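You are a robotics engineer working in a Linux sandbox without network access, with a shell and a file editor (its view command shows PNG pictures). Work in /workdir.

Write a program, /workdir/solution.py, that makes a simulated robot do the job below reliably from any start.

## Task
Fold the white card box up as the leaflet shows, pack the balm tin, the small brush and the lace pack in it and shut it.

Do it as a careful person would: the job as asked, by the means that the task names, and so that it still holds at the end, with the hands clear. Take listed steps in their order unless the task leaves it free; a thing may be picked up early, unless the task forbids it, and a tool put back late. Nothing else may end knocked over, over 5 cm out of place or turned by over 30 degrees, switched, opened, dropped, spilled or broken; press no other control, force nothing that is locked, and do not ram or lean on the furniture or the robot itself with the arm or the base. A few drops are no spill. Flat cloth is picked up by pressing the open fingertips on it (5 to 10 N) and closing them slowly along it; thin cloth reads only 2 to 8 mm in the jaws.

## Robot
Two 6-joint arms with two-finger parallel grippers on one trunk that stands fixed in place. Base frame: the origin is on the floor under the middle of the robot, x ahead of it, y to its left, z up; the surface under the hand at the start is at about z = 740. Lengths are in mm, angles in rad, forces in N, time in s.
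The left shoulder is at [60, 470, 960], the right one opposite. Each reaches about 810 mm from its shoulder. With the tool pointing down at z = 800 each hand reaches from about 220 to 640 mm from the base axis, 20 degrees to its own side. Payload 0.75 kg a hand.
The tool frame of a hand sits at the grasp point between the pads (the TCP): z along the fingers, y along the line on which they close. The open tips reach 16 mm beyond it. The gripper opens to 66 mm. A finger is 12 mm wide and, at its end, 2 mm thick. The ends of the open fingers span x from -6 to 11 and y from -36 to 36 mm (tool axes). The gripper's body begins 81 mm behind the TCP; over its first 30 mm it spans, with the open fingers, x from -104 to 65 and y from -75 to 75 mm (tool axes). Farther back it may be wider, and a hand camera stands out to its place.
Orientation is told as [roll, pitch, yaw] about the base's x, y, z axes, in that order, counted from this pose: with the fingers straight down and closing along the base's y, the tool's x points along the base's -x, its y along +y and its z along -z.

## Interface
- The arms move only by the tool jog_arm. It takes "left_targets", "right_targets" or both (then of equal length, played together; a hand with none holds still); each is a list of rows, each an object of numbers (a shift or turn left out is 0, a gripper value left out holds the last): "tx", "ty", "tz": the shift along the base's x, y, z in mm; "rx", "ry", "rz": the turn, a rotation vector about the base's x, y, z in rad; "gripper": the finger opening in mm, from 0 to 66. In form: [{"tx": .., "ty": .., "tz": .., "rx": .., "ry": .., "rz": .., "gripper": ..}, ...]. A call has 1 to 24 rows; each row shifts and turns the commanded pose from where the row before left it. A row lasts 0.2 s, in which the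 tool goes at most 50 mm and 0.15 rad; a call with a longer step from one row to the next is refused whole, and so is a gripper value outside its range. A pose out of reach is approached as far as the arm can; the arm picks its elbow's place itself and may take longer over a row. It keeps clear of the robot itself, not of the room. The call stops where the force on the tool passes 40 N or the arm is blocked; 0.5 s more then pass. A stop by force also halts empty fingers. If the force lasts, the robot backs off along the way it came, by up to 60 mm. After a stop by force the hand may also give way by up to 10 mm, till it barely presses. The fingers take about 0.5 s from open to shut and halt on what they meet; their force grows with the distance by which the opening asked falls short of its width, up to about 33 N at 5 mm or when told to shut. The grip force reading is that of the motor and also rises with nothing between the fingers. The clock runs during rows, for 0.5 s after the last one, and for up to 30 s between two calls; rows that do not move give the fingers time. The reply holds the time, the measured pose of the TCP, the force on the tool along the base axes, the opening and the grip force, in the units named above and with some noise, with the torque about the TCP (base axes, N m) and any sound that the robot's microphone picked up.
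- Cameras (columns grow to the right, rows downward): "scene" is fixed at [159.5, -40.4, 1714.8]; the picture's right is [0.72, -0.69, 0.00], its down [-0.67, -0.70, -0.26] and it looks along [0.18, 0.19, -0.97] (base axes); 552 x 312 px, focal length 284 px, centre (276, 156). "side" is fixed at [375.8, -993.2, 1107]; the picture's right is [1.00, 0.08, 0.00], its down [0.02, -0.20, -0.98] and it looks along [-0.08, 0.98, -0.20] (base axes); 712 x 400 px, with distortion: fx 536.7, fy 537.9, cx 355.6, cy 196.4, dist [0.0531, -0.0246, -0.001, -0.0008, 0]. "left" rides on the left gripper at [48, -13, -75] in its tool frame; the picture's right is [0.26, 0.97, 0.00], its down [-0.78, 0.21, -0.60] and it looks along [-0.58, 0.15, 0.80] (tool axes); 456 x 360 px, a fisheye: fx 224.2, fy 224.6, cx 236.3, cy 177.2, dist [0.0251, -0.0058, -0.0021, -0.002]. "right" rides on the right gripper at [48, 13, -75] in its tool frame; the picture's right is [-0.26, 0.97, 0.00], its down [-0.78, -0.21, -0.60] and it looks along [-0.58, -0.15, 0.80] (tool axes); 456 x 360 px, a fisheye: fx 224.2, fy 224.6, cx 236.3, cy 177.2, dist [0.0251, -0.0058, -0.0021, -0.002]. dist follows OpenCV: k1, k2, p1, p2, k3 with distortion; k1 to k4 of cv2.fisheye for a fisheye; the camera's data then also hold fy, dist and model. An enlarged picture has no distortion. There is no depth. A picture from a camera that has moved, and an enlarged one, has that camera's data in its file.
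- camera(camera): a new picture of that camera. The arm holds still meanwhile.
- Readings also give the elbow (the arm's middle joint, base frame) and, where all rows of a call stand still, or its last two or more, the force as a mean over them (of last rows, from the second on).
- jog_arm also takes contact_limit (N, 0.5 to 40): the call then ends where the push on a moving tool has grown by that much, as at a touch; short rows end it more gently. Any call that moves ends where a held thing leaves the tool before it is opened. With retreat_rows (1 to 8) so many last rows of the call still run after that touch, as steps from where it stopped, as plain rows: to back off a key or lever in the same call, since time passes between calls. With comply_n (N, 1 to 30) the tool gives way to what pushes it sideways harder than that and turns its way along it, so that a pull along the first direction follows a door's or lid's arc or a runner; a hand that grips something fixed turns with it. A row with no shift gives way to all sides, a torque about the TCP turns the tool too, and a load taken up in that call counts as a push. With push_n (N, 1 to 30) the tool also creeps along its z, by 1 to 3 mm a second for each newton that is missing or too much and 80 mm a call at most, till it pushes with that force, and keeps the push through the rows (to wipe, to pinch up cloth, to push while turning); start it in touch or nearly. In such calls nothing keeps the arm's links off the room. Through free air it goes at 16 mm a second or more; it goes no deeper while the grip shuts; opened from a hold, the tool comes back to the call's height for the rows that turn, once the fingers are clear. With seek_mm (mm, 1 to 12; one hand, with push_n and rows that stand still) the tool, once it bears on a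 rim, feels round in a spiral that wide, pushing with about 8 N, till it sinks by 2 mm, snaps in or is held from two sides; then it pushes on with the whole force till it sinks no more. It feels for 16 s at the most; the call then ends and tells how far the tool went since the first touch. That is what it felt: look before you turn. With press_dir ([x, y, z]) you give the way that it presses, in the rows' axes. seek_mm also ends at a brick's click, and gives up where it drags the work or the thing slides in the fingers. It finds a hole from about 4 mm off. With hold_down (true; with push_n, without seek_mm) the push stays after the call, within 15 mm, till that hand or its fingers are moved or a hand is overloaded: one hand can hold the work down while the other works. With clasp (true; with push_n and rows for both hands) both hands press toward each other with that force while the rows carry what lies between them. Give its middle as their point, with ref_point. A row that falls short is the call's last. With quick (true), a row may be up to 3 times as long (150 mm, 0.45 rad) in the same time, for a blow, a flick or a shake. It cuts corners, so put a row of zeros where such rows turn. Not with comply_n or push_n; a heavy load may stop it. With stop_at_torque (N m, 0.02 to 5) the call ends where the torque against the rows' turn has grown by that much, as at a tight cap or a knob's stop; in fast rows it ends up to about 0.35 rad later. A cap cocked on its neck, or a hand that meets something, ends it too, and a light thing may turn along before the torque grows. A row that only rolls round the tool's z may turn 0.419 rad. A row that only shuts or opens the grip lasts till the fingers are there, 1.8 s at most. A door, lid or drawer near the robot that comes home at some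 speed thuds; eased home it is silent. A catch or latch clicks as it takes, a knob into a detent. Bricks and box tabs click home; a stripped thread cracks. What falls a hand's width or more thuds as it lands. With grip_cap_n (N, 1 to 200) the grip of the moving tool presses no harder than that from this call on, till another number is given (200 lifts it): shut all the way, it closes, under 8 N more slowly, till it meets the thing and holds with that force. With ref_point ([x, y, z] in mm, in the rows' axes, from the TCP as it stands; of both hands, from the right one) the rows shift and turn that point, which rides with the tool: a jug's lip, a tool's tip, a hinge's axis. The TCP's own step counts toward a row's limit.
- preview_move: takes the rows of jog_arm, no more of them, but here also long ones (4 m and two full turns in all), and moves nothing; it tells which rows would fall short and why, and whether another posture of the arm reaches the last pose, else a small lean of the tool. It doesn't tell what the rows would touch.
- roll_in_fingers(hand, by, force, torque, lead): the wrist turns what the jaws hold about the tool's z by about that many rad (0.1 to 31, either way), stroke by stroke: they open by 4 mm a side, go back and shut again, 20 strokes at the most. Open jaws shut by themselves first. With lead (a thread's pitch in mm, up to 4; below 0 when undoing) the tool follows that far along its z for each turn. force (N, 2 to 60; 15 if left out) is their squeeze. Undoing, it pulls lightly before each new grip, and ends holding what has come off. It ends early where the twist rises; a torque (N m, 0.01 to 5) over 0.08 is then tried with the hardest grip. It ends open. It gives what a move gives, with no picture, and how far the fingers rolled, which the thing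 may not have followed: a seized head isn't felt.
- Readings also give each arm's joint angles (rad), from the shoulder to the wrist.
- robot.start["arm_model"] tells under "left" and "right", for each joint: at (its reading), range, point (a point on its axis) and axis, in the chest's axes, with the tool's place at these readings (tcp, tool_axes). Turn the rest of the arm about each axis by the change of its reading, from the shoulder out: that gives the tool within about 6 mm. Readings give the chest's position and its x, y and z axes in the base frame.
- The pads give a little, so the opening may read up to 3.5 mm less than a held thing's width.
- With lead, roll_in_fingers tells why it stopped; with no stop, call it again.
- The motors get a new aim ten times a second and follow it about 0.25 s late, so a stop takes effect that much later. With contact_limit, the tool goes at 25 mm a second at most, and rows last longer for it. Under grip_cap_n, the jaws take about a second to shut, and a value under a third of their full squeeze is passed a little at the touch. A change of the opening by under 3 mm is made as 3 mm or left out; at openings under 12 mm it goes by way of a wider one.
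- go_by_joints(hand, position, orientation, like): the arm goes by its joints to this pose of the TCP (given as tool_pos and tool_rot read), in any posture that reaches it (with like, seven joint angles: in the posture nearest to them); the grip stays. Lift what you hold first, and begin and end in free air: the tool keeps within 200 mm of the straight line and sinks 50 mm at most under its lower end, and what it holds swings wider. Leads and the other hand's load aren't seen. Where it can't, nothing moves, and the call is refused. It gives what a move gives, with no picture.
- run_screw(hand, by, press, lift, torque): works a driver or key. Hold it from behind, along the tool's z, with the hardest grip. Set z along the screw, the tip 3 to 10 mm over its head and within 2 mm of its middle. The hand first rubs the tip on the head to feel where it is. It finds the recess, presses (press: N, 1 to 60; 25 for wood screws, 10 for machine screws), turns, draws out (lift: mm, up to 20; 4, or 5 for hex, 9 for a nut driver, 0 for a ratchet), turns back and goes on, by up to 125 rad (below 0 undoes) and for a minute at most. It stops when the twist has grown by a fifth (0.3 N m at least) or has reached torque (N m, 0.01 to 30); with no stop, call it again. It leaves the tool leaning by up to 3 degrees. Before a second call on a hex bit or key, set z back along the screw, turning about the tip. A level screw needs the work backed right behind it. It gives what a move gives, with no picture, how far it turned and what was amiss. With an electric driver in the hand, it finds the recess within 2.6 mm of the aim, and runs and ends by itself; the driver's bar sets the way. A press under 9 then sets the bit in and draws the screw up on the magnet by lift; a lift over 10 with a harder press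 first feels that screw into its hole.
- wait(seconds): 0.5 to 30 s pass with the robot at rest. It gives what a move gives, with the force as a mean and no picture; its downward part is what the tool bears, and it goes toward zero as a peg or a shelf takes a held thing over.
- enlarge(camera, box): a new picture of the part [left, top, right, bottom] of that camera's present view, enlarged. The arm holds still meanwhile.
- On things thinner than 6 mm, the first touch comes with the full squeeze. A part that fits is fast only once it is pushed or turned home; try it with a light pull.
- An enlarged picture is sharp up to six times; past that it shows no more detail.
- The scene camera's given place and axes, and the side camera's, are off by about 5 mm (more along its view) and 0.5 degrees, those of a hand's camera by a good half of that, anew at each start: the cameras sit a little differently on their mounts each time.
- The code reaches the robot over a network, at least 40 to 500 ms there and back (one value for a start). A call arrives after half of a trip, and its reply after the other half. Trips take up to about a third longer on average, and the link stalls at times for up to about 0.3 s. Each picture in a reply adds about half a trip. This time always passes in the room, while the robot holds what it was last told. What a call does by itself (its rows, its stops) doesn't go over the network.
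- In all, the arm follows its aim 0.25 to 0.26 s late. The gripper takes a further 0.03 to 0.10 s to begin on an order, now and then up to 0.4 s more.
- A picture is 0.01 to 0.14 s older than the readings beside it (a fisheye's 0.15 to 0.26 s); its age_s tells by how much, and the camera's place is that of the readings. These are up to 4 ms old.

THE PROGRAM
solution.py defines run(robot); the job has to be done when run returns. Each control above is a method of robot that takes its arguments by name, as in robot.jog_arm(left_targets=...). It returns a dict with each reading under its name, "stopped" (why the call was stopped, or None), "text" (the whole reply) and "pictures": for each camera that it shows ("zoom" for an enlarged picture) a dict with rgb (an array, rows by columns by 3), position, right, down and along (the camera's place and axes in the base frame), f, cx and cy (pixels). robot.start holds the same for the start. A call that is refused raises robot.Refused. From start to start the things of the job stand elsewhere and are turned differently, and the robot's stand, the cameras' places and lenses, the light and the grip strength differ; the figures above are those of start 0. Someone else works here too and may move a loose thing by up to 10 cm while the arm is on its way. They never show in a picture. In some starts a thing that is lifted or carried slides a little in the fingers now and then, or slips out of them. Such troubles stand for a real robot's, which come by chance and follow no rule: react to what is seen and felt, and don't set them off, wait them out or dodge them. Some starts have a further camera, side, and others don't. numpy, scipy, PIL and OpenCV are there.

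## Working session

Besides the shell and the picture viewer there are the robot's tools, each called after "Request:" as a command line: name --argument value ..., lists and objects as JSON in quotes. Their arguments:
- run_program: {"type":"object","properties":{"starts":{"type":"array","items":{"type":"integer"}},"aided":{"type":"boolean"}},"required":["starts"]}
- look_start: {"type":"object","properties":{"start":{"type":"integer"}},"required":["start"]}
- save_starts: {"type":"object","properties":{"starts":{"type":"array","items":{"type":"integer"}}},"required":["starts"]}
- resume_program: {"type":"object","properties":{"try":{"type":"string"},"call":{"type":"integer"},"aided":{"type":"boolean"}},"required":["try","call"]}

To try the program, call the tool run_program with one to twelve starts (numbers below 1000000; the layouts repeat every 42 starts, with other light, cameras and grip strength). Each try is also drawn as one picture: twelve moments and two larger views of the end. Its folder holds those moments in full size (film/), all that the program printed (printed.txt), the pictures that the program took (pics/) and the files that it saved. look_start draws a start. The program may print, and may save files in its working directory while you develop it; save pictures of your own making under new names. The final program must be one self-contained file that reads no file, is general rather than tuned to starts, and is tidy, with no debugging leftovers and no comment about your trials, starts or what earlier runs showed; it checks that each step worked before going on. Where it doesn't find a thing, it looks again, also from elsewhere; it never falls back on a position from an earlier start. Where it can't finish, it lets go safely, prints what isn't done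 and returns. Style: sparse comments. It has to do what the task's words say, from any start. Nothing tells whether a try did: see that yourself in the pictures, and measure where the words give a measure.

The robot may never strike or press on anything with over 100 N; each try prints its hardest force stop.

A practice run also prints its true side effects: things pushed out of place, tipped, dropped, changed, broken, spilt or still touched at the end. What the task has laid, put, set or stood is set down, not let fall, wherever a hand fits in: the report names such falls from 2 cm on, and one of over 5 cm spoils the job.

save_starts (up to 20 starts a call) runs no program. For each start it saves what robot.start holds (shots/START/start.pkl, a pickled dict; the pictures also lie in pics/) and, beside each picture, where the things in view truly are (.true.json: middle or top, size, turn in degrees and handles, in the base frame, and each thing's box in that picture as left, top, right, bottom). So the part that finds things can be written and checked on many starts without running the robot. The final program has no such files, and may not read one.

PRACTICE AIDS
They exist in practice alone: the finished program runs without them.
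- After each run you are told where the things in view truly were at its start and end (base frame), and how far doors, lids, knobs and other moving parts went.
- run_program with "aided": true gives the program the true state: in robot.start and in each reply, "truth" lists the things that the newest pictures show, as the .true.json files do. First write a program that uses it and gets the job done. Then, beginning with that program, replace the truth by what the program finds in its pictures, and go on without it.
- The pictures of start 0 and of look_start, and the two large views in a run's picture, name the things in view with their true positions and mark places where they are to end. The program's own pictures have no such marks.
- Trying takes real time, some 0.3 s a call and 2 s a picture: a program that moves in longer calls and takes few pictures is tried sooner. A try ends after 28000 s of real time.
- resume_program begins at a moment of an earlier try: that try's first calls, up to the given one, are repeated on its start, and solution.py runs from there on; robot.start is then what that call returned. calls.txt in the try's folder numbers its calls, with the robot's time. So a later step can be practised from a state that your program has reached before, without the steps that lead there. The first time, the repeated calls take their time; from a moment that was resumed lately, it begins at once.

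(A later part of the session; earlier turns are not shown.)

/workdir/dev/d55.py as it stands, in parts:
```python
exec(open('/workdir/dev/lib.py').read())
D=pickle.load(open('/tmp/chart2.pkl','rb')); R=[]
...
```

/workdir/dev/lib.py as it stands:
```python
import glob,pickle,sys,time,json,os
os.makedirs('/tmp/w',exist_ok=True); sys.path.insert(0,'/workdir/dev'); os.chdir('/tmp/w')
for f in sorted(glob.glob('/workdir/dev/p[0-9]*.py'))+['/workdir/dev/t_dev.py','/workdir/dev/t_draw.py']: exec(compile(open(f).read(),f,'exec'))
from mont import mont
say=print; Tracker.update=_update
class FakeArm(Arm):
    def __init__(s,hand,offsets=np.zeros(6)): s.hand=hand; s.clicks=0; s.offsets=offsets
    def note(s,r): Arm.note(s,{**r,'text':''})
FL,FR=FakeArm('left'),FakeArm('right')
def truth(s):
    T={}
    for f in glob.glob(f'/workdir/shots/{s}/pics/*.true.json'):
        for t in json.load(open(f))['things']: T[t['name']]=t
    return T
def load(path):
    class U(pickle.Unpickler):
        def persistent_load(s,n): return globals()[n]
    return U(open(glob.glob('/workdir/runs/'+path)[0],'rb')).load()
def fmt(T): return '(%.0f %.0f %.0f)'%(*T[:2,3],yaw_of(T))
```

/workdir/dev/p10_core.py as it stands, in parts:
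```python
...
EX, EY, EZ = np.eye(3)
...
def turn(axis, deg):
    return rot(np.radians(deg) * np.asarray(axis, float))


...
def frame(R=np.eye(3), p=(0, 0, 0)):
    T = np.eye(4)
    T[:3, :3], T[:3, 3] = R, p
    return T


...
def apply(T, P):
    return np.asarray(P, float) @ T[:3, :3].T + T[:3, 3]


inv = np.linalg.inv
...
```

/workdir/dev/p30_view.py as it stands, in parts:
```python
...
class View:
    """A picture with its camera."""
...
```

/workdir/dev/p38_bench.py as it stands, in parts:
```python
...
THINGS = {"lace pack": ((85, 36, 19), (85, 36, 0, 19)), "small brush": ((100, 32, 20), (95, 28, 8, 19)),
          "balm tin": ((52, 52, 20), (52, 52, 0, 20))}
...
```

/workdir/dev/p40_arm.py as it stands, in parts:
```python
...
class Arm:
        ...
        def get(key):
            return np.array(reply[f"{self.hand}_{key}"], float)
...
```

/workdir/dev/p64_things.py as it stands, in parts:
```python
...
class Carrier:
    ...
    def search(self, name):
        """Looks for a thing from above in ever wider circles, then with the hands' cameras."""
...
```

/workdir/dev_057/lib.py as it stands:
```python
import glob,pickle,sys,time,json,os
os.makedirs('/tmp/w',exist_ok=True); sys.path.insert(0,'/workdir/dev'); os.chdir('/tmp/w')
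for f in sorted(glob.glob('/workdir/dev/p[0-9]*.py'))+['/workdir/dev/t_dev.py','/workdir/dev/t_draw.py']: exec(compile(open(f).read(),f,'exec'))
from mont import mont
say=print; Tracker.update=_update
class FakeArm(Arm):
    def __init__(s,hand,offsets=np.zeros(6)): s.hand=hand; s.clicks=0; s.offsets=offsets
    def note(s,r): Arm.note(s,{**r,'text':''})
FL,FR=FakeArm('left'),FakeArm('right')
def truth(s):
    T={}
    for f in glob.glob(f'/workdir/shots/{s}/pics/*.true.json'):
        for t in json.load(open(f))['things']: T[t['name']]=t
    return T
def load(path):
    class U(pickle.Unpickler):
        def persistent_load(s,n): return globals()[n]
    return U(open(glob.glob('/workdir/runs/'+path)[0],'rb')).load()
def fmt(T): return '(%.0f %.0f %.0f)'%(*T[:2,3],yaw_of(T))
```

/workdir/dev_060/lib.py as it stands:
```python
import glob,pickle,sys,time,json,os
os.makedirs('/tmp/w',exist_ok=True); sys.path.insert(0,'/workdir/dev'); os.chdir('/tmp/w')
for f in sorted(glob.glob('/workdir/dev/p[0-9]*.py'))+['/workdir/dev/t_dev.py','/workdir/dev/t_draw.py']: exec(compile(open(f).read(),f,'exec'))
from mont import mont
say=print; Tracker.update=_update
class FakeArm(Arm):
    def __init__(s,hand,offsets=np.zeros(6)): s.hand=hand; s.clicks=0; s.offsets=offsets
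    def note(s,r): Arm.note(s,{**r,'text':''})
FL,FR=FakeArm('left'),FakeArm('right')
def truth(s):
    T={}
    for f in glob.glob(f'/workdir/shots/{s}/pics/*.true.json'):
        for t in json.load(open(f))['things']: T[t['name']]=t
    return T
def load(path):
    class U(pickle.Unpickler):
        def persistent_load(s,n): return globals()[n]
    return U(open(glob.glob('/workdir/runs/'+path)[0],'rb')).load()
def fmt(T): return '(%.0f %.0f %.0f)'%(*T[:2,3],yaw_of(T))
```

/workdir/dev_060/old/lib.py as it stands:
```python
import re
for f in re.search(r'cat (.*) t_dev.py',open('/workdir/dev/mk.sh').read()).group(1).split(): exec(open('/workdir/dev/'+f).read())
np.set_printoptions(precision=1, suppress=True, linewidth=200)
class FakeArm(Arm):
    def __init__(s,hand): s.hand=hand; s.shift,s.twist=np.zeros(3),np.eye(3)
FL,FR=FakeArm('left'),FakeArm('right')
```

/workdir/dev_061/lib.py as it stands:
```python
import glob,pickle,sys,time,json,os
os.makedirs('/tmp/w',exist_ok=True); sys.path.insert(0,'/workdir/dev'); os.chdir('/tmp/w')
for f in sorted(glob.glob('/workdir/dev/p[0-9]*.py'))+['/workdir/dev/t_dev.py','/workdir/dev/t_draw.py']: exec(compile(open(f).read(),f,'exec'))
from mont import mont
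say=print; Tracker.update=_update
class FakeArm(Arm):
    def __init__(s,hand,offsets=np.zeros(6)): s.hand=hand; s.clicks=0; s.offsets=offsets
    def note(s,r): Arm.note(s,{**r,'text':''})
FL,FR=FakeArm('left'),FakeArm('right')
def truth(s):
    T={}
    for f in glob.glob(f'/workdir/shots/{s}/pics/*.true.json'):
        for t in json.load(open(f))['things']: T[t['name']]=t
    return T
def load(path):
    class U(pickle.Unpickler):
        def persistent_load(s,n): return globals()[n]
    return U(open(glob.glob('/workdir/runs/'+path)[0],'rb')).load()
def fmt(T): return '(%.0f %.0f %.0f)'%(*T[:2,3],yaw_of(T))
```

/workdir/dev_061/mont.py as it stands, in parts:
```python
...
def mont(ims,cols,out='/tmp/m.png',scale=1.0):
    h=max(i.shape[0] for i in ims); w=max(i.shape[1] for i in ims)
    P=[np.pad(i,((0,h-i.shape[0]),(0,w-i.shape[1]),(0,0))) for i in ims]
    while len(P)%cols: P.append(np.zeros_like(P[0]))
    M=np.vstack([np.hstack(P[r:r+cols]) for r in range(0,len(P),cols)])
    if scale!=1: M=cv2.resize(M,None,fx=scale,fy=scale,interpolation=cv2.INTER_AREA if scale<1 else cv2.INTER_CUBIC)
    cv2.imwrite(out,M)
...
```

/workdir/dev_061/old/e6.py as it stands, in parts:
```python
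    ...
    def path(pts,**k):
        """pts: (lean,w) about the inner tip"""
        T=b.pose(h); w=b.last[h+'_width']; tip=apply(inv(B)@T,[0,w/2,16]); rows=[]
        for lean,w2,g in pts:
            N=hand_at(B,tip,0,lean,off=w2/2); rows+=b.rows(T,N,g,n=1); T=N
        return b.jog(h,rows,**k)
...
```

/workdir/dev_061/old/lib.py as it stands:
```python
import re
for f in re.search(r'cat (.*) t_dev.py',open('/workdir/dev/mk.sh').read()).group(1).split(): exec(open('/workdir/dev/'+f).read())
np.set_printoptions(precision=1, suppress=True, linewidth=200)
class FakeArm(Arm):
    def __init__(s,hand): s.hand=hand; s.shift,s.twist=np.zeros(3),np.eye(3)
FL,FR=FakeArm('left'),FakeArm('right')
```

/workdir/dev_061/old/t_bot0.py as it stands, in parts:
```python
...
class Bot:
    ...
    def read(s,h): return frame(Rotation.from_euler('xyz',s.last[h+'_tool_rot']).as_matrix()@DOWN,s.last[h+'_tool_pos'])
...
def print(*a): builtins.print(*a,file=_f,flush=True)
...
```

```bash
cd /workdir/dev; cat t_dev.py
```

```text
import pickle, builtins, atexit, os, glob, traceback
np.set_printoptions(precision=1, suppress=True, linewidth=200)
LOG=[]; TRUE={'ang':{n:0.0 for n in HINGES},'things':{},'pose':np.eye(4),'tb':(0,0,0,0,0)}; DEV={'base':0}
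_f=open('out.txt','w')
def say(*a): builtins.print(*a,file=_f,flush=True)
def save(): pickle.dump(LOG,open('log.pkl','wb'))
atexit.register(save)
SHORT={'white card box '+k:v for k,v in {'back wall':'back','lid':'lid','lid flap':'flap','front wall':'front','wall top':'top','inner wall':'inner','left side':'sideL','right side':'sideR','left front ear':'fearL','right front ear':'fearR','left back ear':'bearL','right back ear':'bearR','left lid wing':'wingL','right lid wing':'wingR'}.items()}
def now(): return f'#{len(LOG)-1}'
class Spy:
    def __init__(s,robot):
        s.r=robot; s.start=robot.start; s.Refused=robot.Refused; DEV.update(spy=s); s.take('start',{},robot.start)
    def take(s,name,k,rep):
        for t in rep.get('truth') or []:
            TRUE['things'][t['name']]=t
            if t['name'] in SHORT: TRUE['ang'][SHORT[t['name']]]=t['now']
            if t['name']=='white card box': TRUE['pose']=frame(turn(EZ,t['yaw']),[*t['centre'][:2],741.5]); TRUE['tb']=(*t['centre'],t['yaw'],t['tilt'])
        LOG.append((name,dict({x:y for x,y in rep.items() if x!='text'},kw=k,pictures=rep.get('pictures',{}),true=dict(pose=TRUE.get('pose'),ang=dict(TRUE['ang']),tb=TRUE.get('tb')))))
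        if rep.get('text') and 'heard' in rep['text']: say(now(),'TEXT',[l[:80] for l in rep['text'].split('\n') if 'heard' in l])
        if rep.get('stopped'): say(now(),'STOP',rep['stopped'][15:52])
        return rep
    def __getattr__(s,name): return lambda **k: s.take(name,k,getattr(s.r,name)(**k))
def which(robot):
    for f in glob.glob('/workdir/shots/*/start.pkl'):
        st=pickle.load(open(f,'rb'))
        if np.allclose(st['left_tool_pos'],robot.start['left_tool_pos'],atol=0.6) and np.allclose(st['right_tool_pos'],robot.start['right_tool_pos'],atol=0.6): return int(f.split('/')[-2])
def watch(P,half=55):
    c='side' if 'side' in DEV['spy'].start['pictures'] and DEV.get('cam')!='scene' else 'scene'
    v=View(DEV['spy'].start['pictures'][c]); u=v.project(np.array(P)); a=v.w/v.h; half*=0.6 if c=='scene' else 1
    x=np.clip(u[0]-half*a,0,v.w-2*half*a); y=np.clip(u[1]-half,0,v.h-2*half)
    return DEV['spy'].enlarge(camera=c,box=[int(t) for t in (x,y,x+2*half*a,y+2*half)])
def changes():
    A=TRUE['ang']; last=DEV.setdefault('last',{}); ch={k:v for k,v in A.items() if abs(v-last.get(k,0))>1.5}; last.update(ch)
    return ' '.join(f'{k}={v:.0f}' for k,v in ch.items())+' | '+' '.join('%.0f'%x for x in TRUE['tb'])
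_update=Tracker.update
def _logged(s,view,arm,*a,**k):
    before=s.x.copy(),s.cov.copy(); loose=[n for n in HINGES if s.doubt(n)>6]; ok=_update(s,view,arm,*a,**k); E=inv(TRUE['pose'])@s.pose
    LOG[-1][1]['fit']=(before,s.x.copy(),None if arm is None else (arm.hand,arm.joints,arm.lens,arm.mount))
    T=TRUE['ang']; aided=bool(TRUE['things'])
    bad=[f"{n} {s.angles[n]:.0f}/{T[n]:.0f}?{s.doubt(n):.0f}" for n in HINGES if aided and abs(s.angles[n]-T[n])>max(7,2.5*s.doubt(n))]
    if not ok or DEV.get('looks') or (bad and bad!=DEV.get('bad')): say(now(),'look',arm.hand[0] if arm else 's','ok' if ok else 'BAD',f'{s.matched.sum()}/{s.visible.sum()}','err %.0f %.0f %.0f'%(*E[:2,3],yaw_of(E)) if aided else '',*bad)
    DEV['bad']=bad
    return ok
Tracker.update=_logged
def _state(s): return {k:v for k,v in s.__dict__.items() if k!='robot'}
class _P(pickle.Pickler):
    def persistent_id(s,o): return o.__name__ if isinstance(o,type) and globals().get(o.__name__) is o and o.__module__==Cell.__module__ else None
    def reducer_override(s,o):
        if type(o).__module__==Cell.__module__ and not isinstance(o,type) and hasattr(o,'__dict__') and not callable(o): return (object.__new__,(type(o),),_state(o))
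        return NotImplemented
def mark(tag):
    n=DEV['base']+len(LOG)-1; say('MARK',tag,n)
    with open(f'mark_{tag}.pkl','wb') as f: _P(f).dump(dict(job=DEV['job'],call=n,true=TRUE,start=DEV['spy'].start))
def fresh(robot,cls):
    DEV['job']=job=cls(Spy(robot)); return job
def resume(robot,path):
    class U(pickle.Unpickler):
        def persistent_load(s,n): return globals()[n]
    d=U(open(glob.glob('/workdir/runs/'+path)[0],'rb')).load(); job=DEV['job']=d['job']; DEV['base']=d['call']; TRUE.update(d['true'])
    job.robot=Spy(robot); job.robot.start=d['start']
    for a in job.arms: a.__dict__.setdefault("clicks",0); a.robot=job.robot; a.offsets=job.box.x[PART[a.hand]]
    job.__dict__.setdefault('cleared',dict(job.things))
    return job
def finish(j):
    j.robot.wait(seconds=5); watch(j.box.pose[:3,3],90); DEV.pop('last',None)
    if TRUE['things']: say('END',changes(),*[apply(inv(TRUE['pose']),TRUE['things'][n]['centre']) for n in THINGS if n in TRUE['things']])
def hook(cls,name,after):
    f=getattr(cls,name)
    def g(s,*a,**k):
        n=now(); r=f(s,*a,**k); after(s,a,r,n); return r
    setattr(cls,name,g)
def tell(cls,*names):
    for name in names: hook(cls,name,lambda s,a,r,n,name=name: say(n,now(),name,getattr(s,'name',''),*[x for x in a if isinstance(x,str)],'' if r is None else r,'|',changes()))
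def where(name):
    t=TRUE['things'].get(name); return t and (apply(inv(TRUE['pose']),t['centre']).round(),round(t['yaw']-yaw_of(TRUE['pose'])),round(t['tilt']))
_find=Patch.find
def _f2(s,*a):
    r=_find(s,*a); DEV['q']=max(DEV.get('q',0),r[1]); return r
Patch.find=_f2
def _spotted(s,a,r,n):
    q=DEV.pop('q',0); t=TRUE['things'].get(a[0]); P=s.cell.things[a[0]]
    if q<0.6 or t and np.hypot(*(P[:2,3]-t['centre'][:2]))>12: say(now(),'spot',a[0][:5],a[2].hand[0] if a[2] else 's',a[3],'q%.2f'%q,fmt(P),'err %.0f %.0f'%(*(P[:2,3]-t['centre'][:2]),) if t else '')
def _round(s,a,r,n): DEV.setdefault('rounds',[n]).append('%.0f'%s.angle)
def _folded(s,a,r,n): say(s.name,*DEV.pop('rounds',[]),'-> %.0f'%r,now(),'|',changes()); mark(s.name)
def _brought(s,a,r,n): say(n,now(),'bring',a[0].hand[0],r,'dz %.0f'%(a[0].pose[2,3]-a[1][2,3]))
hook(Carrier,'spot',_spotted); hook(Pinch,'lift',_round); hook(Pinch,'bend',_round); hook(Pinch,'fold',_folded)
hook(Carrier,'bring',_brought); hook(Carrier,'carry',lambda s,a,r,n: say(n,now(),'carry',a[0],r,where(a[0]),'|',changes()))
hook(Cell,'shift',lambda s,a,r,n: say(n,now(),'shift',fmt(a[0]),'|',changes())); hook(Ear,'fold',lambda s,a,r,n: mark(s.name))
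hook(Job,'let_go',lambda s,a,r,n: say('STUCK',traceback.format_exc()[-700:]))
tell(Ear,'start','sweep'); tell(Front,'lift_wall','raise_wall','roll_over','lock'); tell(Cell,'seen_by_hand')
tell(Lid,'draw_up','raise_lid','tuck_flap','seat','angle_seen')
def _marked(step,tag):
    def g(job): step(job); mark(tag)
    return g
STEPS=[(_marked(step,tag),what) for (step,what),tag in zip(STEPS,'cal bent ears front stood packed shut'.split())]
def fmt(T): return '(%.0f %.0f %.0f)'%(*T[:2,3],yaw_of(T))
def guarded(f):
    def run(robot):
        try: f(robot)
        except BaseException: say(traceback.format_exc()[-900:])
        save()
    return run
```

```bash
cd /workdir/dev; python3 - <<'E'
exec(open('/workdir/dev/lib.py').read())
L=pickle.load(open('/workdir/runs/062_start56/log.pkl','rb'))
ims=[]
for i in (1775,1779,1830,1841,1845,1896,1907,1911,1951):
    v=View(list(L[i][1]['pictures'].values())[0])
    im=np.ascontiguousarray(np.clip(v.rgb[:,:,::-1]*(220/np.percentile(v.rgb,98)),0,255).astype(np.uint8))
    im=cv2.resize(im,(600,int(600*im.shape[0]/im.shape[1])),interpolation=cv2.INTER_AREA); cv2.putText(im,'#%d'%i,(3,22),0,0.8,(0,255,255),2); ims.append(im)
mont(ims,3,scale=1.0)
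E
```

```text
(no output)
```

View /tmp/m.png

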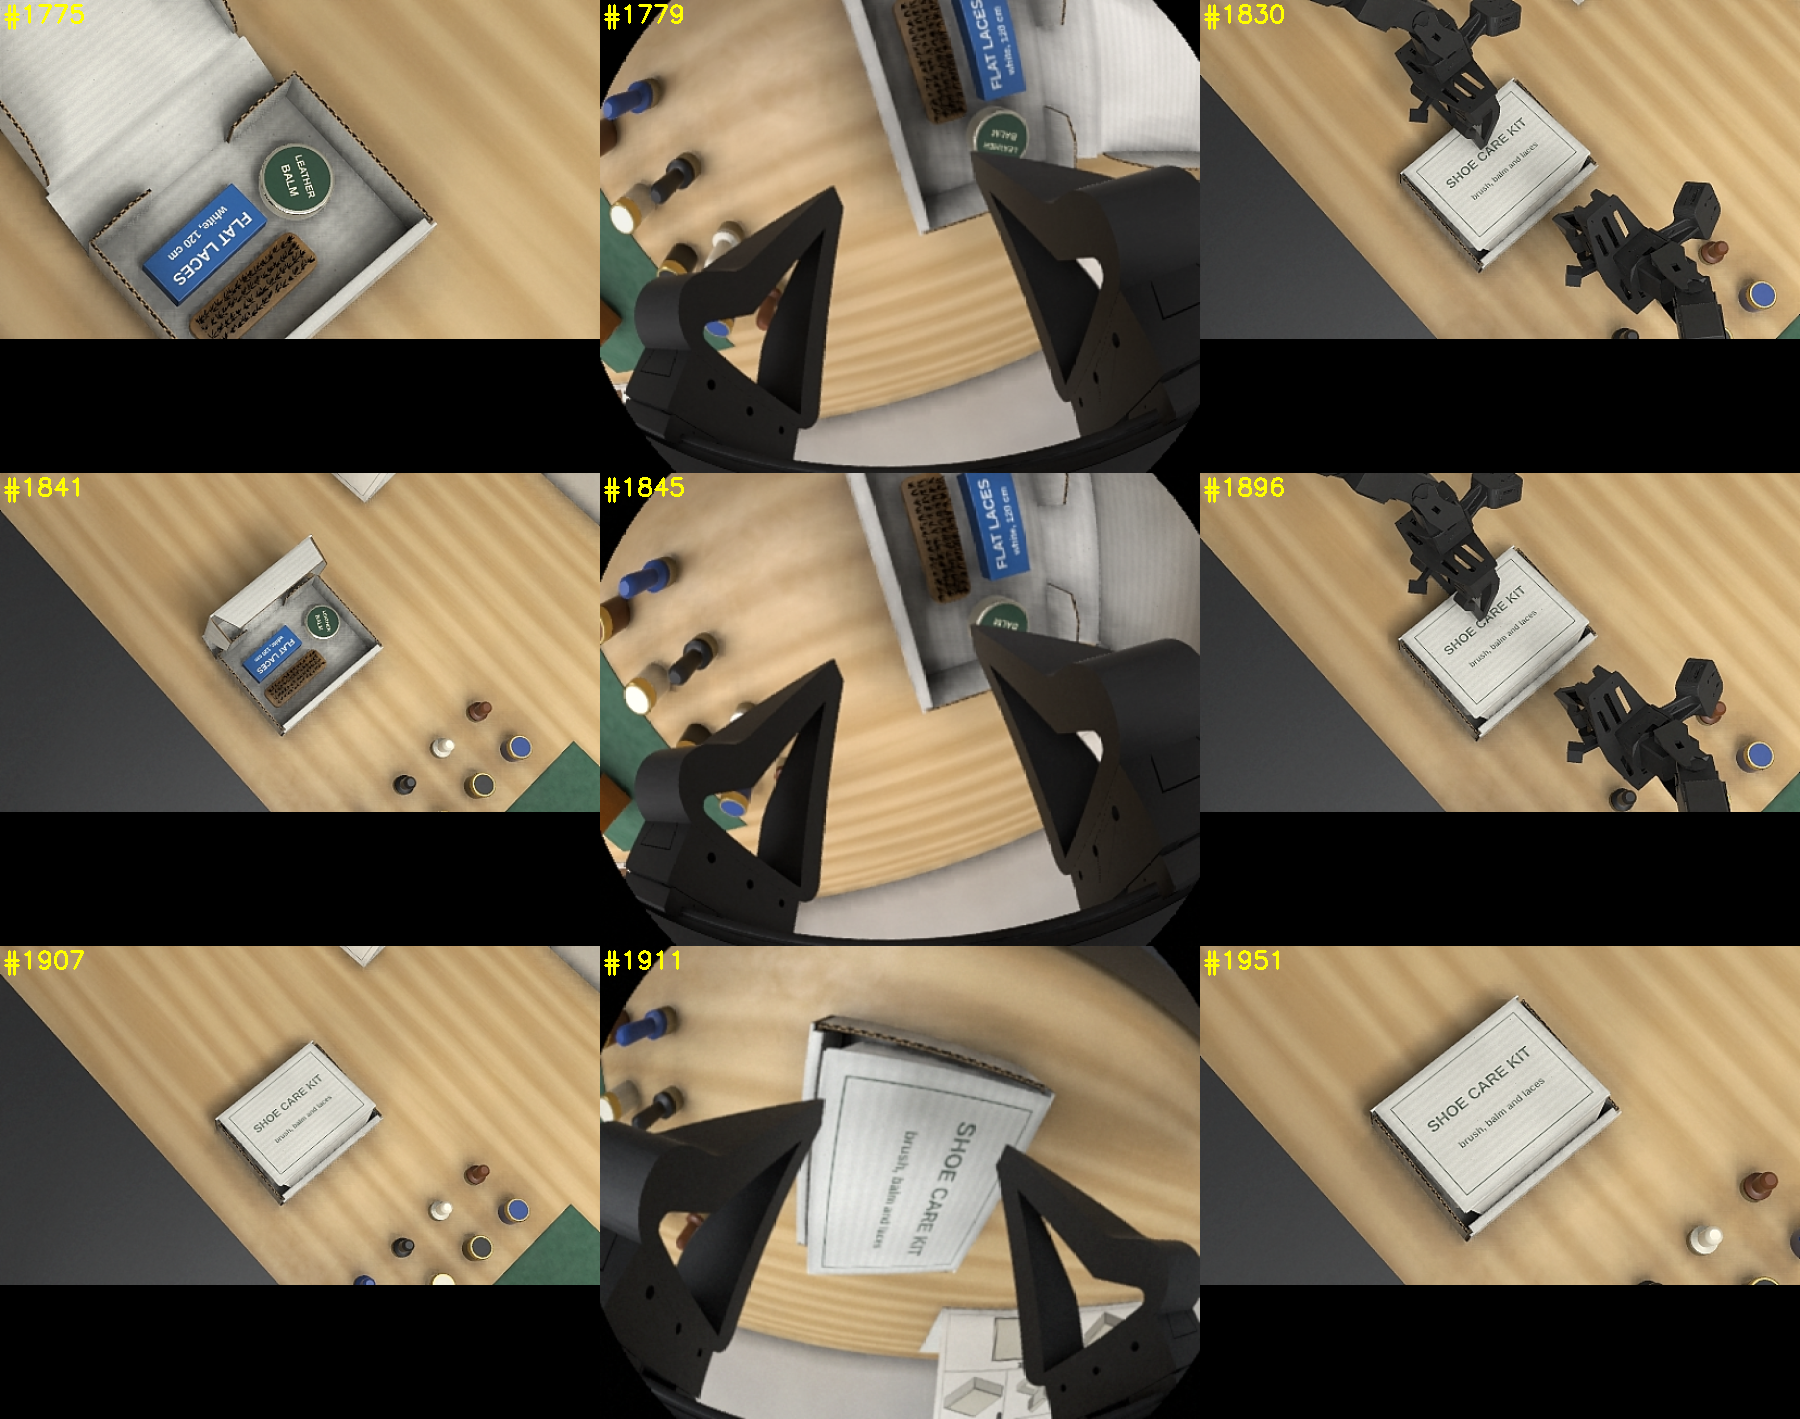

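```bash
cd /workdir/dev; cat > d58.py <<'E'
exec(open('/workdir/dev/lib.py').read())
import re
for d in sorted(glob.glob('/workdir/runs/'+sys.argv[1])):
    if not os.path.exists(d+'/log.pkl'): continue
    out=open(d+'/out.txt').read()
    L=pickle.load(open(d+'/log.pkl','rb'))
    m=re.search(r'MARK packed (\d+)',out)
    if not m: continue
    i0=int(m.group(1))
    if i0>=len(L): continue
    def things(i):
        for j in range(i,0,-1):
            T={t['name']:t for t in L[j][1].get('truth') or []}
            if all(n in T for n in THINGS) and 'white card box' in T:
                P=frame(turn(EZ,T['white card box']['yaw']),[*T['white card box']['centre'][:2],741.5])
                return j,np.array([apply(inv(P),T[n]['centre'])[:2] for n in THINGS]).round().astype(int).ravel()
    tb=np.array([r['true']['tb'] for n,r in L[i0:]])
    k=tb[:,2].argmax()
    print(d[-11:],'maxz %.0f tilt %.0f at'%(tb[k,2],tb[:,4].max()),i0+k,things(i0)[1],things(len(L)-1),len(re.findall('raise_lid',out)),len(re.findall('seat',out)))
E
python3 d58.py '06[0-2]_*'; grep -n "THINGS\b" p38_bench.py | head -3; sed -n 1,30p p38_bench.py
```

```text
060_start11 maxz 1080 tilt 59 at 1674 [-33  21 -23 -25  47  14] (1690, array([-37,  47, -39,   5,  35,  30])) 0 0
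060_start14 maxz 769 tilt 12 at 1792 [-26  26 -15 -22  52  11] (1843, array([-24,  27, -14, -27,  53,   5])) 0 0
060_start16 maxz 764 tilt 8 at 2154 [-28  25 -23 -23  55  12] (2263, array([-26,  30, -24, -23,  57,  16])) 0 0
060_start17 maxz 1087 tilt 53 at 1911 [-29  20 -20 -25  52  12] (1927, array([-23,  23, -19, -13,  60, -16])) 0 0
/060_start2 maxz 1056 tilt 64 at 2144 [-31  23 -26 -25  49  16] (2157, array([ 44,  32,  -2, -44,  62, -35])) 0 0
060_start20 maxz 805 tilt 40 at 1958 [-32  23 -24 -23  47  14] (2122, array([ -22, -159,  -22,  -51,   46,  -44])) 0 0
060_start22 maxz 781 tilt 20 at 1663 [-29  27 -29 -20  51  18] (1809, array([-22,  16, -26, -45,  57, -35])) 0 0
060_start35 maxz 1075 tilt 44 at 1826 [-32  22 -21 -26  47  14] (1842, array([-45,   4, -19, -23,  69,  49])) 0 0
060_start39 maxz 1077 tilt 60 at 1914 [-32  26 -21 -20  52  17] (1929, array([-4, 47, -3, 10, 66, 42])) 0 0
/060_start5 maxz 1071 tilt 43 at 1688 [-30  24 -23 -28  49  13] (1704, array([-11,  16, -17, -18,  59, -17])) 0 0
/060_start6 maxz 943 tilt 93 at 1981 [-31  25 -21 -22  47   8] (1999, array([ -29, -146,  -31,  -21,   61,  -13])) 0 0
061_start15 maxz 742 tilt 0 at 1889 [-31  24 -31 -24  52  18] (1954, array([-30,  25, -31, -26,  53,  16])) 0 0
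061_start18 maxz 742 tilt 0 at 1750 [-32  24 -27 -25  49  14] (1825, array([-32,  22, -27, -28,  49,  13])) 0 0
061_start19 maxz 742 tilt 0 at 1760 [-32  26 -25 -22  53  12] (1818, array([-32,  27, -25, -22,  54,  13])) 0 0
061_start23 maxz 742 tilt 0 at 1582 [-30  22 -31 -25  51  13] (1649, array([-30,  23, -31, -26,  52,  13])) 0 0
061_start24 maxz 742 tilt 0 at 1979 [-29  29 -21 -13  53  24] (2052, array([-28,  31, -20, -13,  54,  24])) 0 0
061_start25 maxz 742 tilt 0 at 1866 [-31  26 -22 -20  50  16] (1937, array([-31,  25, -22, -21,  51,  16])) 0 0
061_start26 maxz 742 tilt 0 at 1889 [-31  40 -12  -5  55  29] (1959, array([-31,  42, -12,  -6,  56,  30])) 0 0
061_start27 maxz 742 tilt 0 at 1683 [-31  27 -24 -22  49  14] (1761, array([-30,  31, -24, -20,  50,  20])) 0 0
061_start29 maxz 742 tilt 0 at 1910 [-27  23 -27 -29  48  11] (2027, array([-26,  26, -27, -31,  49,  12])) 0 0
061_start30 maxz 742 tilt 0 at 1899 [-32  28 -23 -20  45  16] (1968, array([-32,  27, -22, -25,  45,  15])) 0 0
061_start31 maxz 741 tilt 0 at 1892 [-32  25 -27 -27  46  16] (1981, array([-32,  26, -28, -27,  46,  17])) 0 0
061_start32 maxz 742 tilt 1 at 1787 [-30  24 -24 -24  49  19] (1984, array([-31,  29, -23, -23,  49,  24])) 0 0
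062_start42 maxz 742 tilt 0 at 1999 [-31  22 -23 -25  51  12] (2062, array([-31,  27, -22, -20,  52,  19])) 1 1
062_start52 maxz 742 tilt 0 at 1744 [-27  28 -25 -21  48  15] (1804, array([-27,  31, -24, -19,  49,  19])) 1 1
062_start54 maxz 742 tilt 0 at 1926 [-28  27 -23 -20  49  16] (1994, array([-29,  29, -22, -22,  50,  19])) 1 1
062_start56 maxz 768 tilt 13 at 1799 [-28  21 -24 -25  51  14] (1951, array([-27,  25, -22, -23,  59,  13])) 2 4
062_start59 maxz 742 tilt 0 at 1879 [-34  32 -28 -19  50  13] (1938, array([-34,  33, -29, -18,  50,  15])) 1 1
062_start66 maxz 742 tilt 0 at 1885 [-32  27 -20 -20  49  15] (1955, array([-32,  27, -20, -23,  49,  18])) 1 1
062_start68 maxz 742 tilt 1 at 1838 [-33  27 -20 -21  46  13] (1898, array([-34,  28, -20, -23,  47,  12])) 1 1
062_start75 maxz 741 tilt 0 at 1728 [-30  25 -33 -22  50  17] (1804, array([-30,  24, -33, -21,  51,  18])) 1 1
062_start76 maxz 748 tilt 5 at 1737 [-28  24 -23 -23  52  13] (1796, array([-29,  27, -23, -23,  51,  17])) 1 1
062_start79 maxz 742 tilt 0 at 1848 [-30  24 -20 -25  52  15] (1914, array([-30,  26, -20, -24,  53,  17])) 1 1
062_start80 maxz 742 tilt 0 at 1886 [-26  25 -23 -23  52  17] (1949, array([-26,  25, -22, -26,  52,  17])) 1 1
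2:THINGS = {"lace pack": ((85, 36, 19), (85, 36, 0, 19)), "small brush": ((100, 32, 20), (95, 28, 8, 19)),
13:    return apply(pose, np.pad(outline_of(name, *THINGS[name][0][:2]), ((0, 0), (0, 1))))
65:        length, width, bottom, top = THINGS[name][1]
# name: length, width and height; then the length, width, bottom and top of what stands out in a picture
THINGS = {"lace pack": ((85, 36, 19), (85, 36, 0, 19)), "small brush": ((100, 32, 20), (95, 28, 8, 19)),
          "balm tin": ((52, 52, 20), (52, 52, 0, 20))}


def outline_of(name, length, width):
    if name == "balm tin":
        return np.array([(np.cos(a), np.sin(a)) for a in np.arange(20) * np.pi / 10]) * length / 2
    return np.array([(-1, -1), (1, -1), (1, 1), (-1, 1)]) * vec(length, width) / 2


def footprint(name, pose):
    return apply(pose, np.pad(outline_of(name, *THINGS[name][0][:2]), ((0, 0), (0, 1))))


def card_polygons(pose, angles):
    return [apply(pose @ F, [(*p, 0) for p in PANELS[n][3]]) for n, F in zip(NAMES, panel_frames(angles))]


def ramp(x, none, full):
    return ((x - none) / (full - none)).clip(0, 1)


class Patch:
    """A picture laid flat on the table's plane, with what stands out from the ground's colour."""

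    def __init__(self, view, camera, low, high, cell):
        self.eye, self.low, self.cell = camera[:3, 3], vec(*low), cell
        self.blur = (self.eye[2] - TABLE) / view.focal[0]
        self.xy = np.stack(np.meshgrid(*[np.arange(a, b, cell) for a, b in zip(low, high)], indexing="ij"), -1)
```

```bash
cd /workdir/dev; cat p64_things.py p90_job.py
```

```text
BERTHS = {"small brush": (-22, -22), "lace pack": (-30, 26), "balm tin": (50, 16)}
HANDOVER = vec(320, -40)


def body_of(name):
    """Points on a thing's surface."""
    length, width, height = THINGS[name][0]
    P = block((-length / 2, length / 2), (-width / 2, width / 2), (-height, 0), 9)
    if name == "balm tin":
        P[:, :2] *= width / 2 / np.linalg.norm(P[:, :2], axis=1, keepdims=True).clip(width / 2)
    return P


def with_fingers(name):
    """Points over a thing's footprint and over the strips beside it where the fingers go."""
    return block(*[(-a / 2, a / 2) for a in vec(*THINGS[name][0][:2]) + (0, 30)], (0, 0), 20)


def overhang(P):
    """How far points in the box frame stand out of the space that the lid's wings and flap leave free."""
    return max(abs(P[:, 0]).max() - 85, -56 - P[:, 1].min(), P[:, 1].max() - 69)


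class Carrier:
    """Finds, takes and sets down the things that are to be packed."""

    def __init__(self, cell):
        self.cell, self.misses = cell, []

    def spot(self, name, view, arm, reach):
        """Looks for a thing in a picture, round its last known place: on the table and on the box's floor."""
        cell, near = self.cell, self.cell.things[name][:3, 3]
        camera, _ = cell.box.camera(view.pose, arm)
        patch = Patch(view, camera, near[:2] - reach - 70, near[:2] + reach + 70, 1 + reach / 150)
        floor, *walls = card_polygons(cell.box.pose, cell.box.angles)
        seen = patch.known & ~patch.mask([patch.solid(n, T) for n, T in cell.things.items() if n != name], 3)
        room = cell.bench.at(cell.bench.fixed[0], patch.xy)
        table = seen & (room > 0) & ~patch.mask([floor] + walls, 4)
        inside = seen & patch.mask([floor]) & ~patch.mask(walls, 2)
        bare = (room > 10) & (patch.xy[..., 0] > cell.bench.front + 15)
        pose, fit = None, 0
        for area, ground, settle, lift in ((table, table & bare, patch.on_table, 0),
                                           (inside, inside, patch.on_card, 2 * HALF)):
            if ground.sum() > 200:
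                patch.known = area
                settle(ground)
                found, quality = patch.find(name, near, reach)
                if quality > fit:
                    pose, fit = raised(found, lift), quality
        if fit > 0.42:
            cell.things[name] = pose
        return fit > 0.42

    def search(self, name):
        """Looks for a thing from above in ever wider circles, then with the hands' cameras."""
        cell = self.cell
        cell.park(*cell.arms)
        for reach in (40, 160, 400):
            if self.spot(name, cell.scene(cell.things[name][:3, 3], 2 * reach + 160), None, reach):
                return True
        return cell.seen_by_hand(lambda view, arm: self.spot(name, view, arm, 260))

    def is_packed(self, name, slack=0.0):
        return overhang(apply(inv(self.cell.box.pose), footprint(name, self.cell.things[name]))) < slack

    def others(self, name):
        return np.vstack([apply(T, body_of(n)) for n, T in self.cell.things.items() if n != name])

    def round_about(self, name):
        box = self.cell.box
        card = apply(box.pose, card_points(box.angles))
        return np.r_[self.others(name), card[card[:, 2] > TABLE + 5]]

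    def grasps(self, name, most=22):
        """Ways to hold a thing, in its own frame, priced for taking it where it lies."""
        here, ways = self.cell.things[name], []
        round_one = name == "balm tin"
        headings, leans = (np.arange(0, 360, 30), (0, -12, 12)) if round_one else ((90, 270), (0, -6, 6, -13, 13, -20, 20))
        near = cKDTree(apply(inv(here), self.round_about(name)))
        for arm in self.cell.arms:
            best = []
            for lean, pitch in grid(leans, (0, -15, 15, -28, 28, -40, 40)):
                at, price = (1 + abs(lean) / 2 + abs(pitch) / 12) * EZ, (lean / 7) ** 2 + (pitch / 22) ** 2
                moves = [Move(arm, [stance(planar(0, 0, heading, 0), at, lean, pitch)], 60, price, heading=heading)
                         for heading in headings]
                for move in moves:
                    missed = sum(hand is arm and far < 15 and angle < 12 for hand, T in self.misses
                                 for far, angle in [gap(T, here @ move.poses[0])])
                    move.price += nearness(near, move.points(), 5) + max(0, 8 - move.points(60)[:, 2].min()) + 4 * missed
                    move.price = self.cell.cost(move, here[None], self.cell.bench.fixed[1])[0]
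                best += sorted(moves, key=lambda move: move.price)[:2]
            ways += sorted(best, key=lambda move: move.price)[:most]
        return ways

    def berth(self, name):
        """A thing's place in the box, shifted if another one lies too near to it."""
        others = [footprint(n, inv(self.cell.box.pose) @ T)[:, :2].astype(np.float32)
                  for n, T in self.cell.things.items() if n != name]
        rim, margin = np.unique(body_of(name)[:, :2], axis=0), 4 if name == "balm tin" else 11

        def price(spot):
            overlap = max(cv2.pointPolygonTest(outline, tuple(p), True) for outline in others for p in rim + spot)
            crowding = (max(0, overlap + margin) / 3) ** 2 + (max(0, overhang(rim + spot) + 9) / 2) ** 2
            return crowding + np.linalg.norm(spot - BERTHS[name]) / 6
        return min(BERTHS[name] + grid(*[np.arange(-16, 17, 4.0)] * 2), key=price)

    def stowing(self, name):
        """Ways to set a thing down at its berth in the box."""
        box, moves, spot, opening = self.cell.box, [], self.berth(name), THINGS[name][0][1] + 6
        for grasp in self.grasps(name):
            for heading in (90, 270):
                berth = planar(*spot, heading - grasp.heading, HALF)
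                moves.append(Move(grasp.arm, berth @ grasp.poses, opening, grasp.price, grasp=grasp, berth=berth))
        keep_off(moves, card_points(box.angles), 6, 20)
        return alone(keep_off(moves, apply(inv(box.pose), self.others(name)), 3, 0))

    def into_box(self, name):
        move, = self.cell.choose(self.stowing(name))
        return move.grasp, self.cell.box.pose @ move.berth

    def aside(self, name, swept=None, toward=None):
        """The grasp and the free spot that together cost least, and that cost."""
        goals, prices = self.free_spots(name, swept, toward)
        heights = self.cell.bench.heights_with(self.round_about(name))
        options = [(prices + self.cell.cost(move, goals, heights), move) for move in self.grasps(name, 12)]
        costs, move = min(options, key=lambda option: option[0].min())
        return move, goals[costs.argmin()], costs.min()

    def away(self, name, swept):
        """Out of the box's way at once, or by way of a spot where the other hand can take over."""
        direct, here = self.aside(name, swept), self.cell.things[name]
        if direct[2] < 9 or np.linalg.norm(here[:2, 3] - HANDOVER) < 130:
            return direct
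        move, goal, cost = self.aside(name, toward=HANDOVER)
        self.cell.things[name] = goal
        cost += self.aside(name, swept)[2]
        self.cell.things[name] = here
        return min(direct, (move, goal, cost), key=lambda plan: plan[2])

    def room_at(self, name, P):
        """How far each set of points is from the other things, the card, the obstacles and the table's edge."""
        bench, box = self.cell.bench, self.cell.box
        taken = bench.covered_by(np.r_[self.others(name), apply(box.pose, card_points(box.angles) * 1.1)])
        return np.minimum(bench.at(np.minimum(bench.fixed[0], -taken - 14), P), P[..., 0] - bench.front).min(-1)

    def free_spots(self, name, swept, toward):
        """Places on the bare table, clear of the other things and of the card, and their prices."""
        bench, here = self.cell.bench, self.cell.things[name]
        spots = grid(np.arange(bench.front + 27, 700, 16.0), np.arange(-420, 480, 16.0), np.arange(0, 360, 30.0))
        spots = spots[bench.at(bench.room, spots) > 30]
        places = np.array([planar(*p) for p in spots])
        P = spread_over(places, with_fingers(name))
        room = self.room_at(name, P)
        reach = np.min([np.linalg.norm(spots[:, :2] - at[:2], axis=1) for at in SHOULDER.values()], 0)
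        way = np.linalg.norm(spots[:, :2] - (here[:2, 3] if toward is None else toward), axis=1)
        prices = ((14 - room).clip(0) / 5) ** 2 + (way + 2.5 * (reach - 540).clip(0)) / (170 if toward is None else 40)
        if swept is not None:
            prices += ((bench.at(swept, P).max(1) + 26).clip(0) / 9) ** 2
        keep = np.argsort(prices)[:900]
        return places[keep], prices[keep]

    def drags(self, name):
        """Ways to slide a thing toward a shoulder with two fingertips on its top: cost, move and goal."""
        cell, here, size = self.cell, self.cell.things[name], THINGS[name][0]
        heights = cell.bench.heights_with(self.round_about(name))
        for arm, angle, far in product(cell.arms, range(-40, 41, 20), (45, 75)):
            way = far * turn(EZ, angle) @ unit((SHOULDER[arm.hand] - here[:3, 3]) * (1, 1, 0))
            places = np.array([frame(p=share * way) @ here for share in (0, 0.5, 1)])
            room = self.room_at(name, spread_over(places[1:], with_fingers(name))).min()
            price = (angle / 25) ** 2 + (75 - far) / 10 + (max(0, 4 - room) / 5) ** 2
            for quarter, pitch in product(range(4), (-50, -38, -25, 25, 38, 50)):
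                T = stance(planar(0, 0, 90 * quarter, size[2]), 0 * EZ, 0, pitch)
                move = Move(arm, [T], size[quarter % 2] / 2, price + (pitch / 30) ** 2)
                yield cell.cost(move, places, heights).max(), move, places[-1]

    def draw_near(self, name, bearable):
        """Slides a thing nearer if it lies far off and even its best grasp is dearer than bearable."""
        cell, here = self.cell, self.cell.things[name]
        far = min(np.linalg.norm(here[:2, 3] - at[:2]) for at in SHOULDER.values())
        if far < 620 or min(move.price for move in self.grasps(name, 1)) < bearable:
            return
        cost, move, goal = min(self.drags(name), key=lambda drag: drag[0])
        if cost < 20:
            arm, T = move.arm, move.poses[0]
            cell.park(arm.other)
            arm.travel(raised(here @ T, 50), move.opening, cell.headroom())
            arm.go(raised(here @ T, 8), within=3, tries=3)
            arm.press(12, 24, here @ T)
            arm.slide(goal @ T, 11)
            arm.nudge(60 * EZ)
            cell.things[name] = between(here, goal, 0.7)
            self.search(name)

    def take(self, name, planner):
        """Picks a thing up for the goal that the planner gives; tells the grasp and the goal."""
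        cell, width, sought = self.cell, THINGS[name][0][1], False
        for attempt in range(8):
            self.draw_near(name, max(10, 26 - 5 * attempt))
            here = cell.things[name]
            move, goal = planner()[:2]
            arm, T = move.arm, move.poses[0]
            cell.park(arm.other)
            arm.travel(raised(here @ T, 70), 66, cell.headroom(), 6)
            sought = not self.spot(name, arm.picture(), arm, 50) and not sought
            if sought:
                if not self.search(name):
                    raise Stuck(f"the {name} can't be found")
                continue
            turned = (yaw_of(cell.things[name]) - yaw_of(here) + 90) % 180 - 90
            cell.things[name] = frame(turn(EZ, yaw_of(here) + turned * (name != "balm tin")), cell.things[name][:3, 3])
            if gap(here, cell.things[name])[0] > 25 or gap(here, cell.things[name])[1] > 20:
                continue
            here = cell.things[name]
            arm.go(raised(here @ T, 26), min(66, width + 24), 2)
            if arm.go(raised(here @ T, 6), within=2.5, tries=2):
                arm.press(7, 14, here @ T)
            if arm.pose[2, 3] < (here @ T)[2, 3] + 5:
                arm.grip(0, 25)
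                if arm.loaded() and arm.width < width + 5:
                    return arm, inv(here) @ arm.pose, goal
                arm.grip(66)
            self.misses.append((arm, here @ T))
            arm.nudge(70 * EZ)
        raise Stuck(f"the {name} can't be picked up")

    def height_between(self, name, start, goal):
        """How high a thing has to be lifted on its way, for its own sake and for the hand's."""
        bench, P, reach = self.cell.bench, self.round_about(name), THINGS[name][0][0] / 2
        line = np.linspace(start[:2, 3], goal[:2, 3], 30)
        spare = np.interp(cKDTree(line).query(P[:, :2])[0], (reach + 12, reach + 40, 130, 150), (0, 90, 90, 300))
        fixed = bench.at(bench.fixed[1], line[:, None] + grid(*[(-reach / 2, 0, reach / 2)] * 2))
        return max(10, min(fixed.max(), 80), (P[:, 2] - TABLE - spare).max()) + 13

    def bring(self, arm, down, level, load):
        """Lifts what a hand holds to a level, and lowers it toward a pose till it bears; False if it is lost."""
        last = arm.pose
        for move in (lambda: arm.go(raised(last, max(20, level - last[2, 3])), within=4, tries=3),
                     lambda: arm.travel(raised(down, level - down[2, 3]), None, level, 3, load),
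                     lambda: arm.go(raised(down, 13), within=2.5, tries=3),
                     lambda: arm.press(max(arm.force[2], 2) + 5, 24, down)):
            move()
            if not arm.loaded():
                return False
        return True

    def carry(self, name, planner):
        """Moves a thing to the planner's goal, or back if it meets something there; False if it is lost on the way."""
        arm, T, goal = self.take(name, planner)
        origin = self.cell.things[name]
        level = TABLE + T[2, 3] + self.height_between(name, origin, goal)
        T[:2, 3] -= (T[:2, 3] @ unit(T[:2, 1])) * unit(T[:2, 1])
        for place in (goal, origin):
            if not self.bring(arm, place @ T, level, apply(inv(T), body_of(name))):
                arm.nudge(40 * EZ, 66)
                return False
            if arm.pose[2, 3] < (place @ T)[2, 3] + 13:
                break
            self.misses.append((arm, origin @ T))
        self.cell.things[name] = place
        arm.grip(max(arm.width, THINGS[name][0][1] - 3) + 8)
        arm.play([arm.pose @ frame(p=-25 * EZ), raised(arm.pose @ frame(p=-50 * EZ), 40)])
        return True

    def stays(self, name, swept):
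        """Whether a thing is clear of the swept area, or less in the way there than anywhere else."""
        depth = self.cell.bench.at(swept, apply(self.cell.things[name], body_of(name))).max()
        if depth < -14 or depth > 30:
            return depth < 0
        move, _, cost = self.away(name, swept)
        return cost - move.price > 8 + ((depth + 14) / 8) ** 2

    def clear(self, points):
        """Sets aside the things that lie near these points."""
        swept = self.cell.bench.covered_by(points)
        for name in sorted(THINGS, key=lambda n: self.cell.things[n][1, 3]):
            for _ in range(4):
                if self.stays(name, swept):
                    break
                self.carry(name, lambda: self.away(name, swept))
                self.search(name)


# panel: the angle at which it has to rest, and how far it is bent for that
BENDS = {"sideL": (81, 150), "sideR": (81, 150), "wingL": (88, 175), "wingR": (88, 175),
         "flap": (48, 120), "inner": (46, 110)}
WALLS_UP = {"sideL": 82, "sideR": 82, "wingL": 90, "wingR": 90, "flap": 55, "inner": 52}
EARS_IN = {**WALLS_UP, "fearL": 90, "fearR": 90, "bearL": 90, "bearR": 90}
EARS = ("fearR", "fearL", "bearL", "bearR")


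class Job(Cell):
    def __init__(self, robot):
        super().__init__(robot)
        self.cleared = {}

    def note_things(self):
        self.bench.clutter([footprint(name, self.things[name]) for name in self.loose])

    def ear_steps(self):
        return [Ear(self, name).ways({**WALLS_UP, **dict.fromkeys(EARS[:k], 90)}) for k, name in enumerate(EARS)]

    def front_steps(self):
        return [Front(self).ways(EARS_IN)]

    def make_room(self, stage):
        """Sets aside what lies where the box and the fingers will have to go from this stage on."""
        for name in THINGS:
            Carrier(self).search(name)
        if not self.cleared or max(gap(T, self.things[name])[0] for name, T in self.cleared.items()) > 25:
            self.bench.clutter([])
            ears, front = self.ear_steps(), self.front_steps()
            stages = ([([Pinch(self, name).ways() for name in BENDS], [], {"sideL": 61})]
                      + [([ears[k]], ears[k + 1:] + front, WALLS_UP) for k in range(4)] + [(front, [], WALLS_UP)])
            place, swept = self.box.pose, []
            for steps, later, angles in stages[stage:]:
                before, place = place, self.place_for(steps, later, angles, place)
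                outline = card_points(angles if later else {}, 12) * 1.1
                swept += [apply(between(before, place, share), outline) for share in np.linspace(0, 1, 6)]
            swept.append(apply(place, grid((-80, -56, -32), (-225, -205), [0])))
            Carrier(self).clear(np.vstack(swept))
            self.cleared = dict(self.things)
        self.note_things()

    def look_round(self):
        self.survey()
        self.calibrate(self.right)
        self.park(self.right)

    def bend(self, names):
        todo = [Pinch(self, name) for name in names]
        while todo:
            if not any(self.box.angles[name] > 60 for name in ("sideL", "sideR")):
                todo[:2] = sorted(todo[:2], key=lambda pinch: self.rank(pinch.ways(), self.box.pose[None]).min())
            pinch = todo.pop(0)
            wanted, peak = BENDS[pinch.name]
            reached = pinch.fold(wanted, peak, [other.ways() for other in todo])
            if reached < wanted - 15:
                raise Stuck(f"the panel {pinch.name} doesn't stay up")

    def bend_panels(self):
        self.make_room(0)
        low = list(BENDS)
        for _ in range(3):
            self.bend(low)
            self.box.shaken(BENDS, 5)
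            self.overlook()
            low = [name for name, (wanted, _) in BENDS.items() if self.box.angles[name] < wanted - 16]
            if not low:
                return
        raise Stuck(f"the panel {low[0]} doesn't stay up")

    def turn_ears(self):
        self.make_room(1)
        for wanted in (86, 75):
            for k, name in enumerate(EARS):
                if self.box.angles[name] < wanted:
                    Ear(self, name).fold(86, self.ear_steps()[k + 1:] + self.front_steps())
            self.overlook()
        if min(self.box.angles[name] for name in EARS) < 55:
            raise Stuck("an ear doesn't stay in")

    def close_front(self):
        self.make_room(5)
        Front(self).fold()

    def stand_lid(self):
        Lid(self).stand()

    def pack(self):
        carrier, fetched, stowed = Carrier(self), [], []
        for _ in range(16):
            for name in BERTHS:
                carrier.search(name)
            self.loose = [name for name in BERTHS if not carrier.is_packed(name, 6 * (stowed.count(name) > 1))]
            self.note_things()
            if not self.loose:
                return
            name = self.loose[0]
            steps = {other: carrier.stowing(other) for other in self.loose}
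            easy = [other for other, ways in steps.items() if min(move.price for _, move in ways) < 9]
            if name in easy:
                self.ready_for([steps[other] for other in easy], [Lid(self).shutting()] * 3, 7 * len(easy))
            if self.rank(steps[name], self.box.pose[None]).min() > 13 and fetched.count(name) < 2:
                fetched.append(name)
                held = carrier.carry(name, lambda: carrier.aside(name, toward=self.box.pose[:2, 3]))
            else:
                stowed.append(name)
                held = carrier.carry(name, lambda: carrier.into_box(name))
            if not held and not carrier.search(name):
                raise Stuck(f"the {name} has slipped and can't be found")
            self.overlook()
        raise Stuck(f"the {self.loose[0]} doesn't lie in the box")

    def shut_lid(self):
        Lid(self).close()

    def let_go(self):
        """Sets down what a hand still holds, and takes both hands out of the way."""
        for arm in self.arms:
            try:
                if arm.squeeze > 8 and arm.width > 12:
                    arm.press(8, 200)
                arm.grip(min(66, arm.width + 14))
                arm.play([arm.pose @ frame(p=-50 * EZ)])
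                self.park(arm)
            except (Stuck, self.robot.Refused) as trouble:
                print(f"The {arm.hand} hand isn't clear: {trouble}")


STEPS = ((Job.look_round, "find the blank and the things"), (Job.bend_panels, "fold up the side walls"),
         (Job.turn_ears, "turn the ears in"), (Job.close_front, "lock the front wall"), (Job.stand_lid, "raise the lid"),
         (Job.pack, "pack the tin, the brush and the laces"), (Job.shut_lid, "shut the box"))


def work(job, steps):
    for k, (step, _) in enumerate(steps):
        try:
            step(job)
        except Exception as trouble:
            job.let_go()
            print(f"Stopped: {trouble}. Not done: {'; '.join(what for _, what in steps[k:])}.")
            return
    print("The box is folded, packed and shut.")


def run(robot):
    work(Job(robot), STEPS)
```

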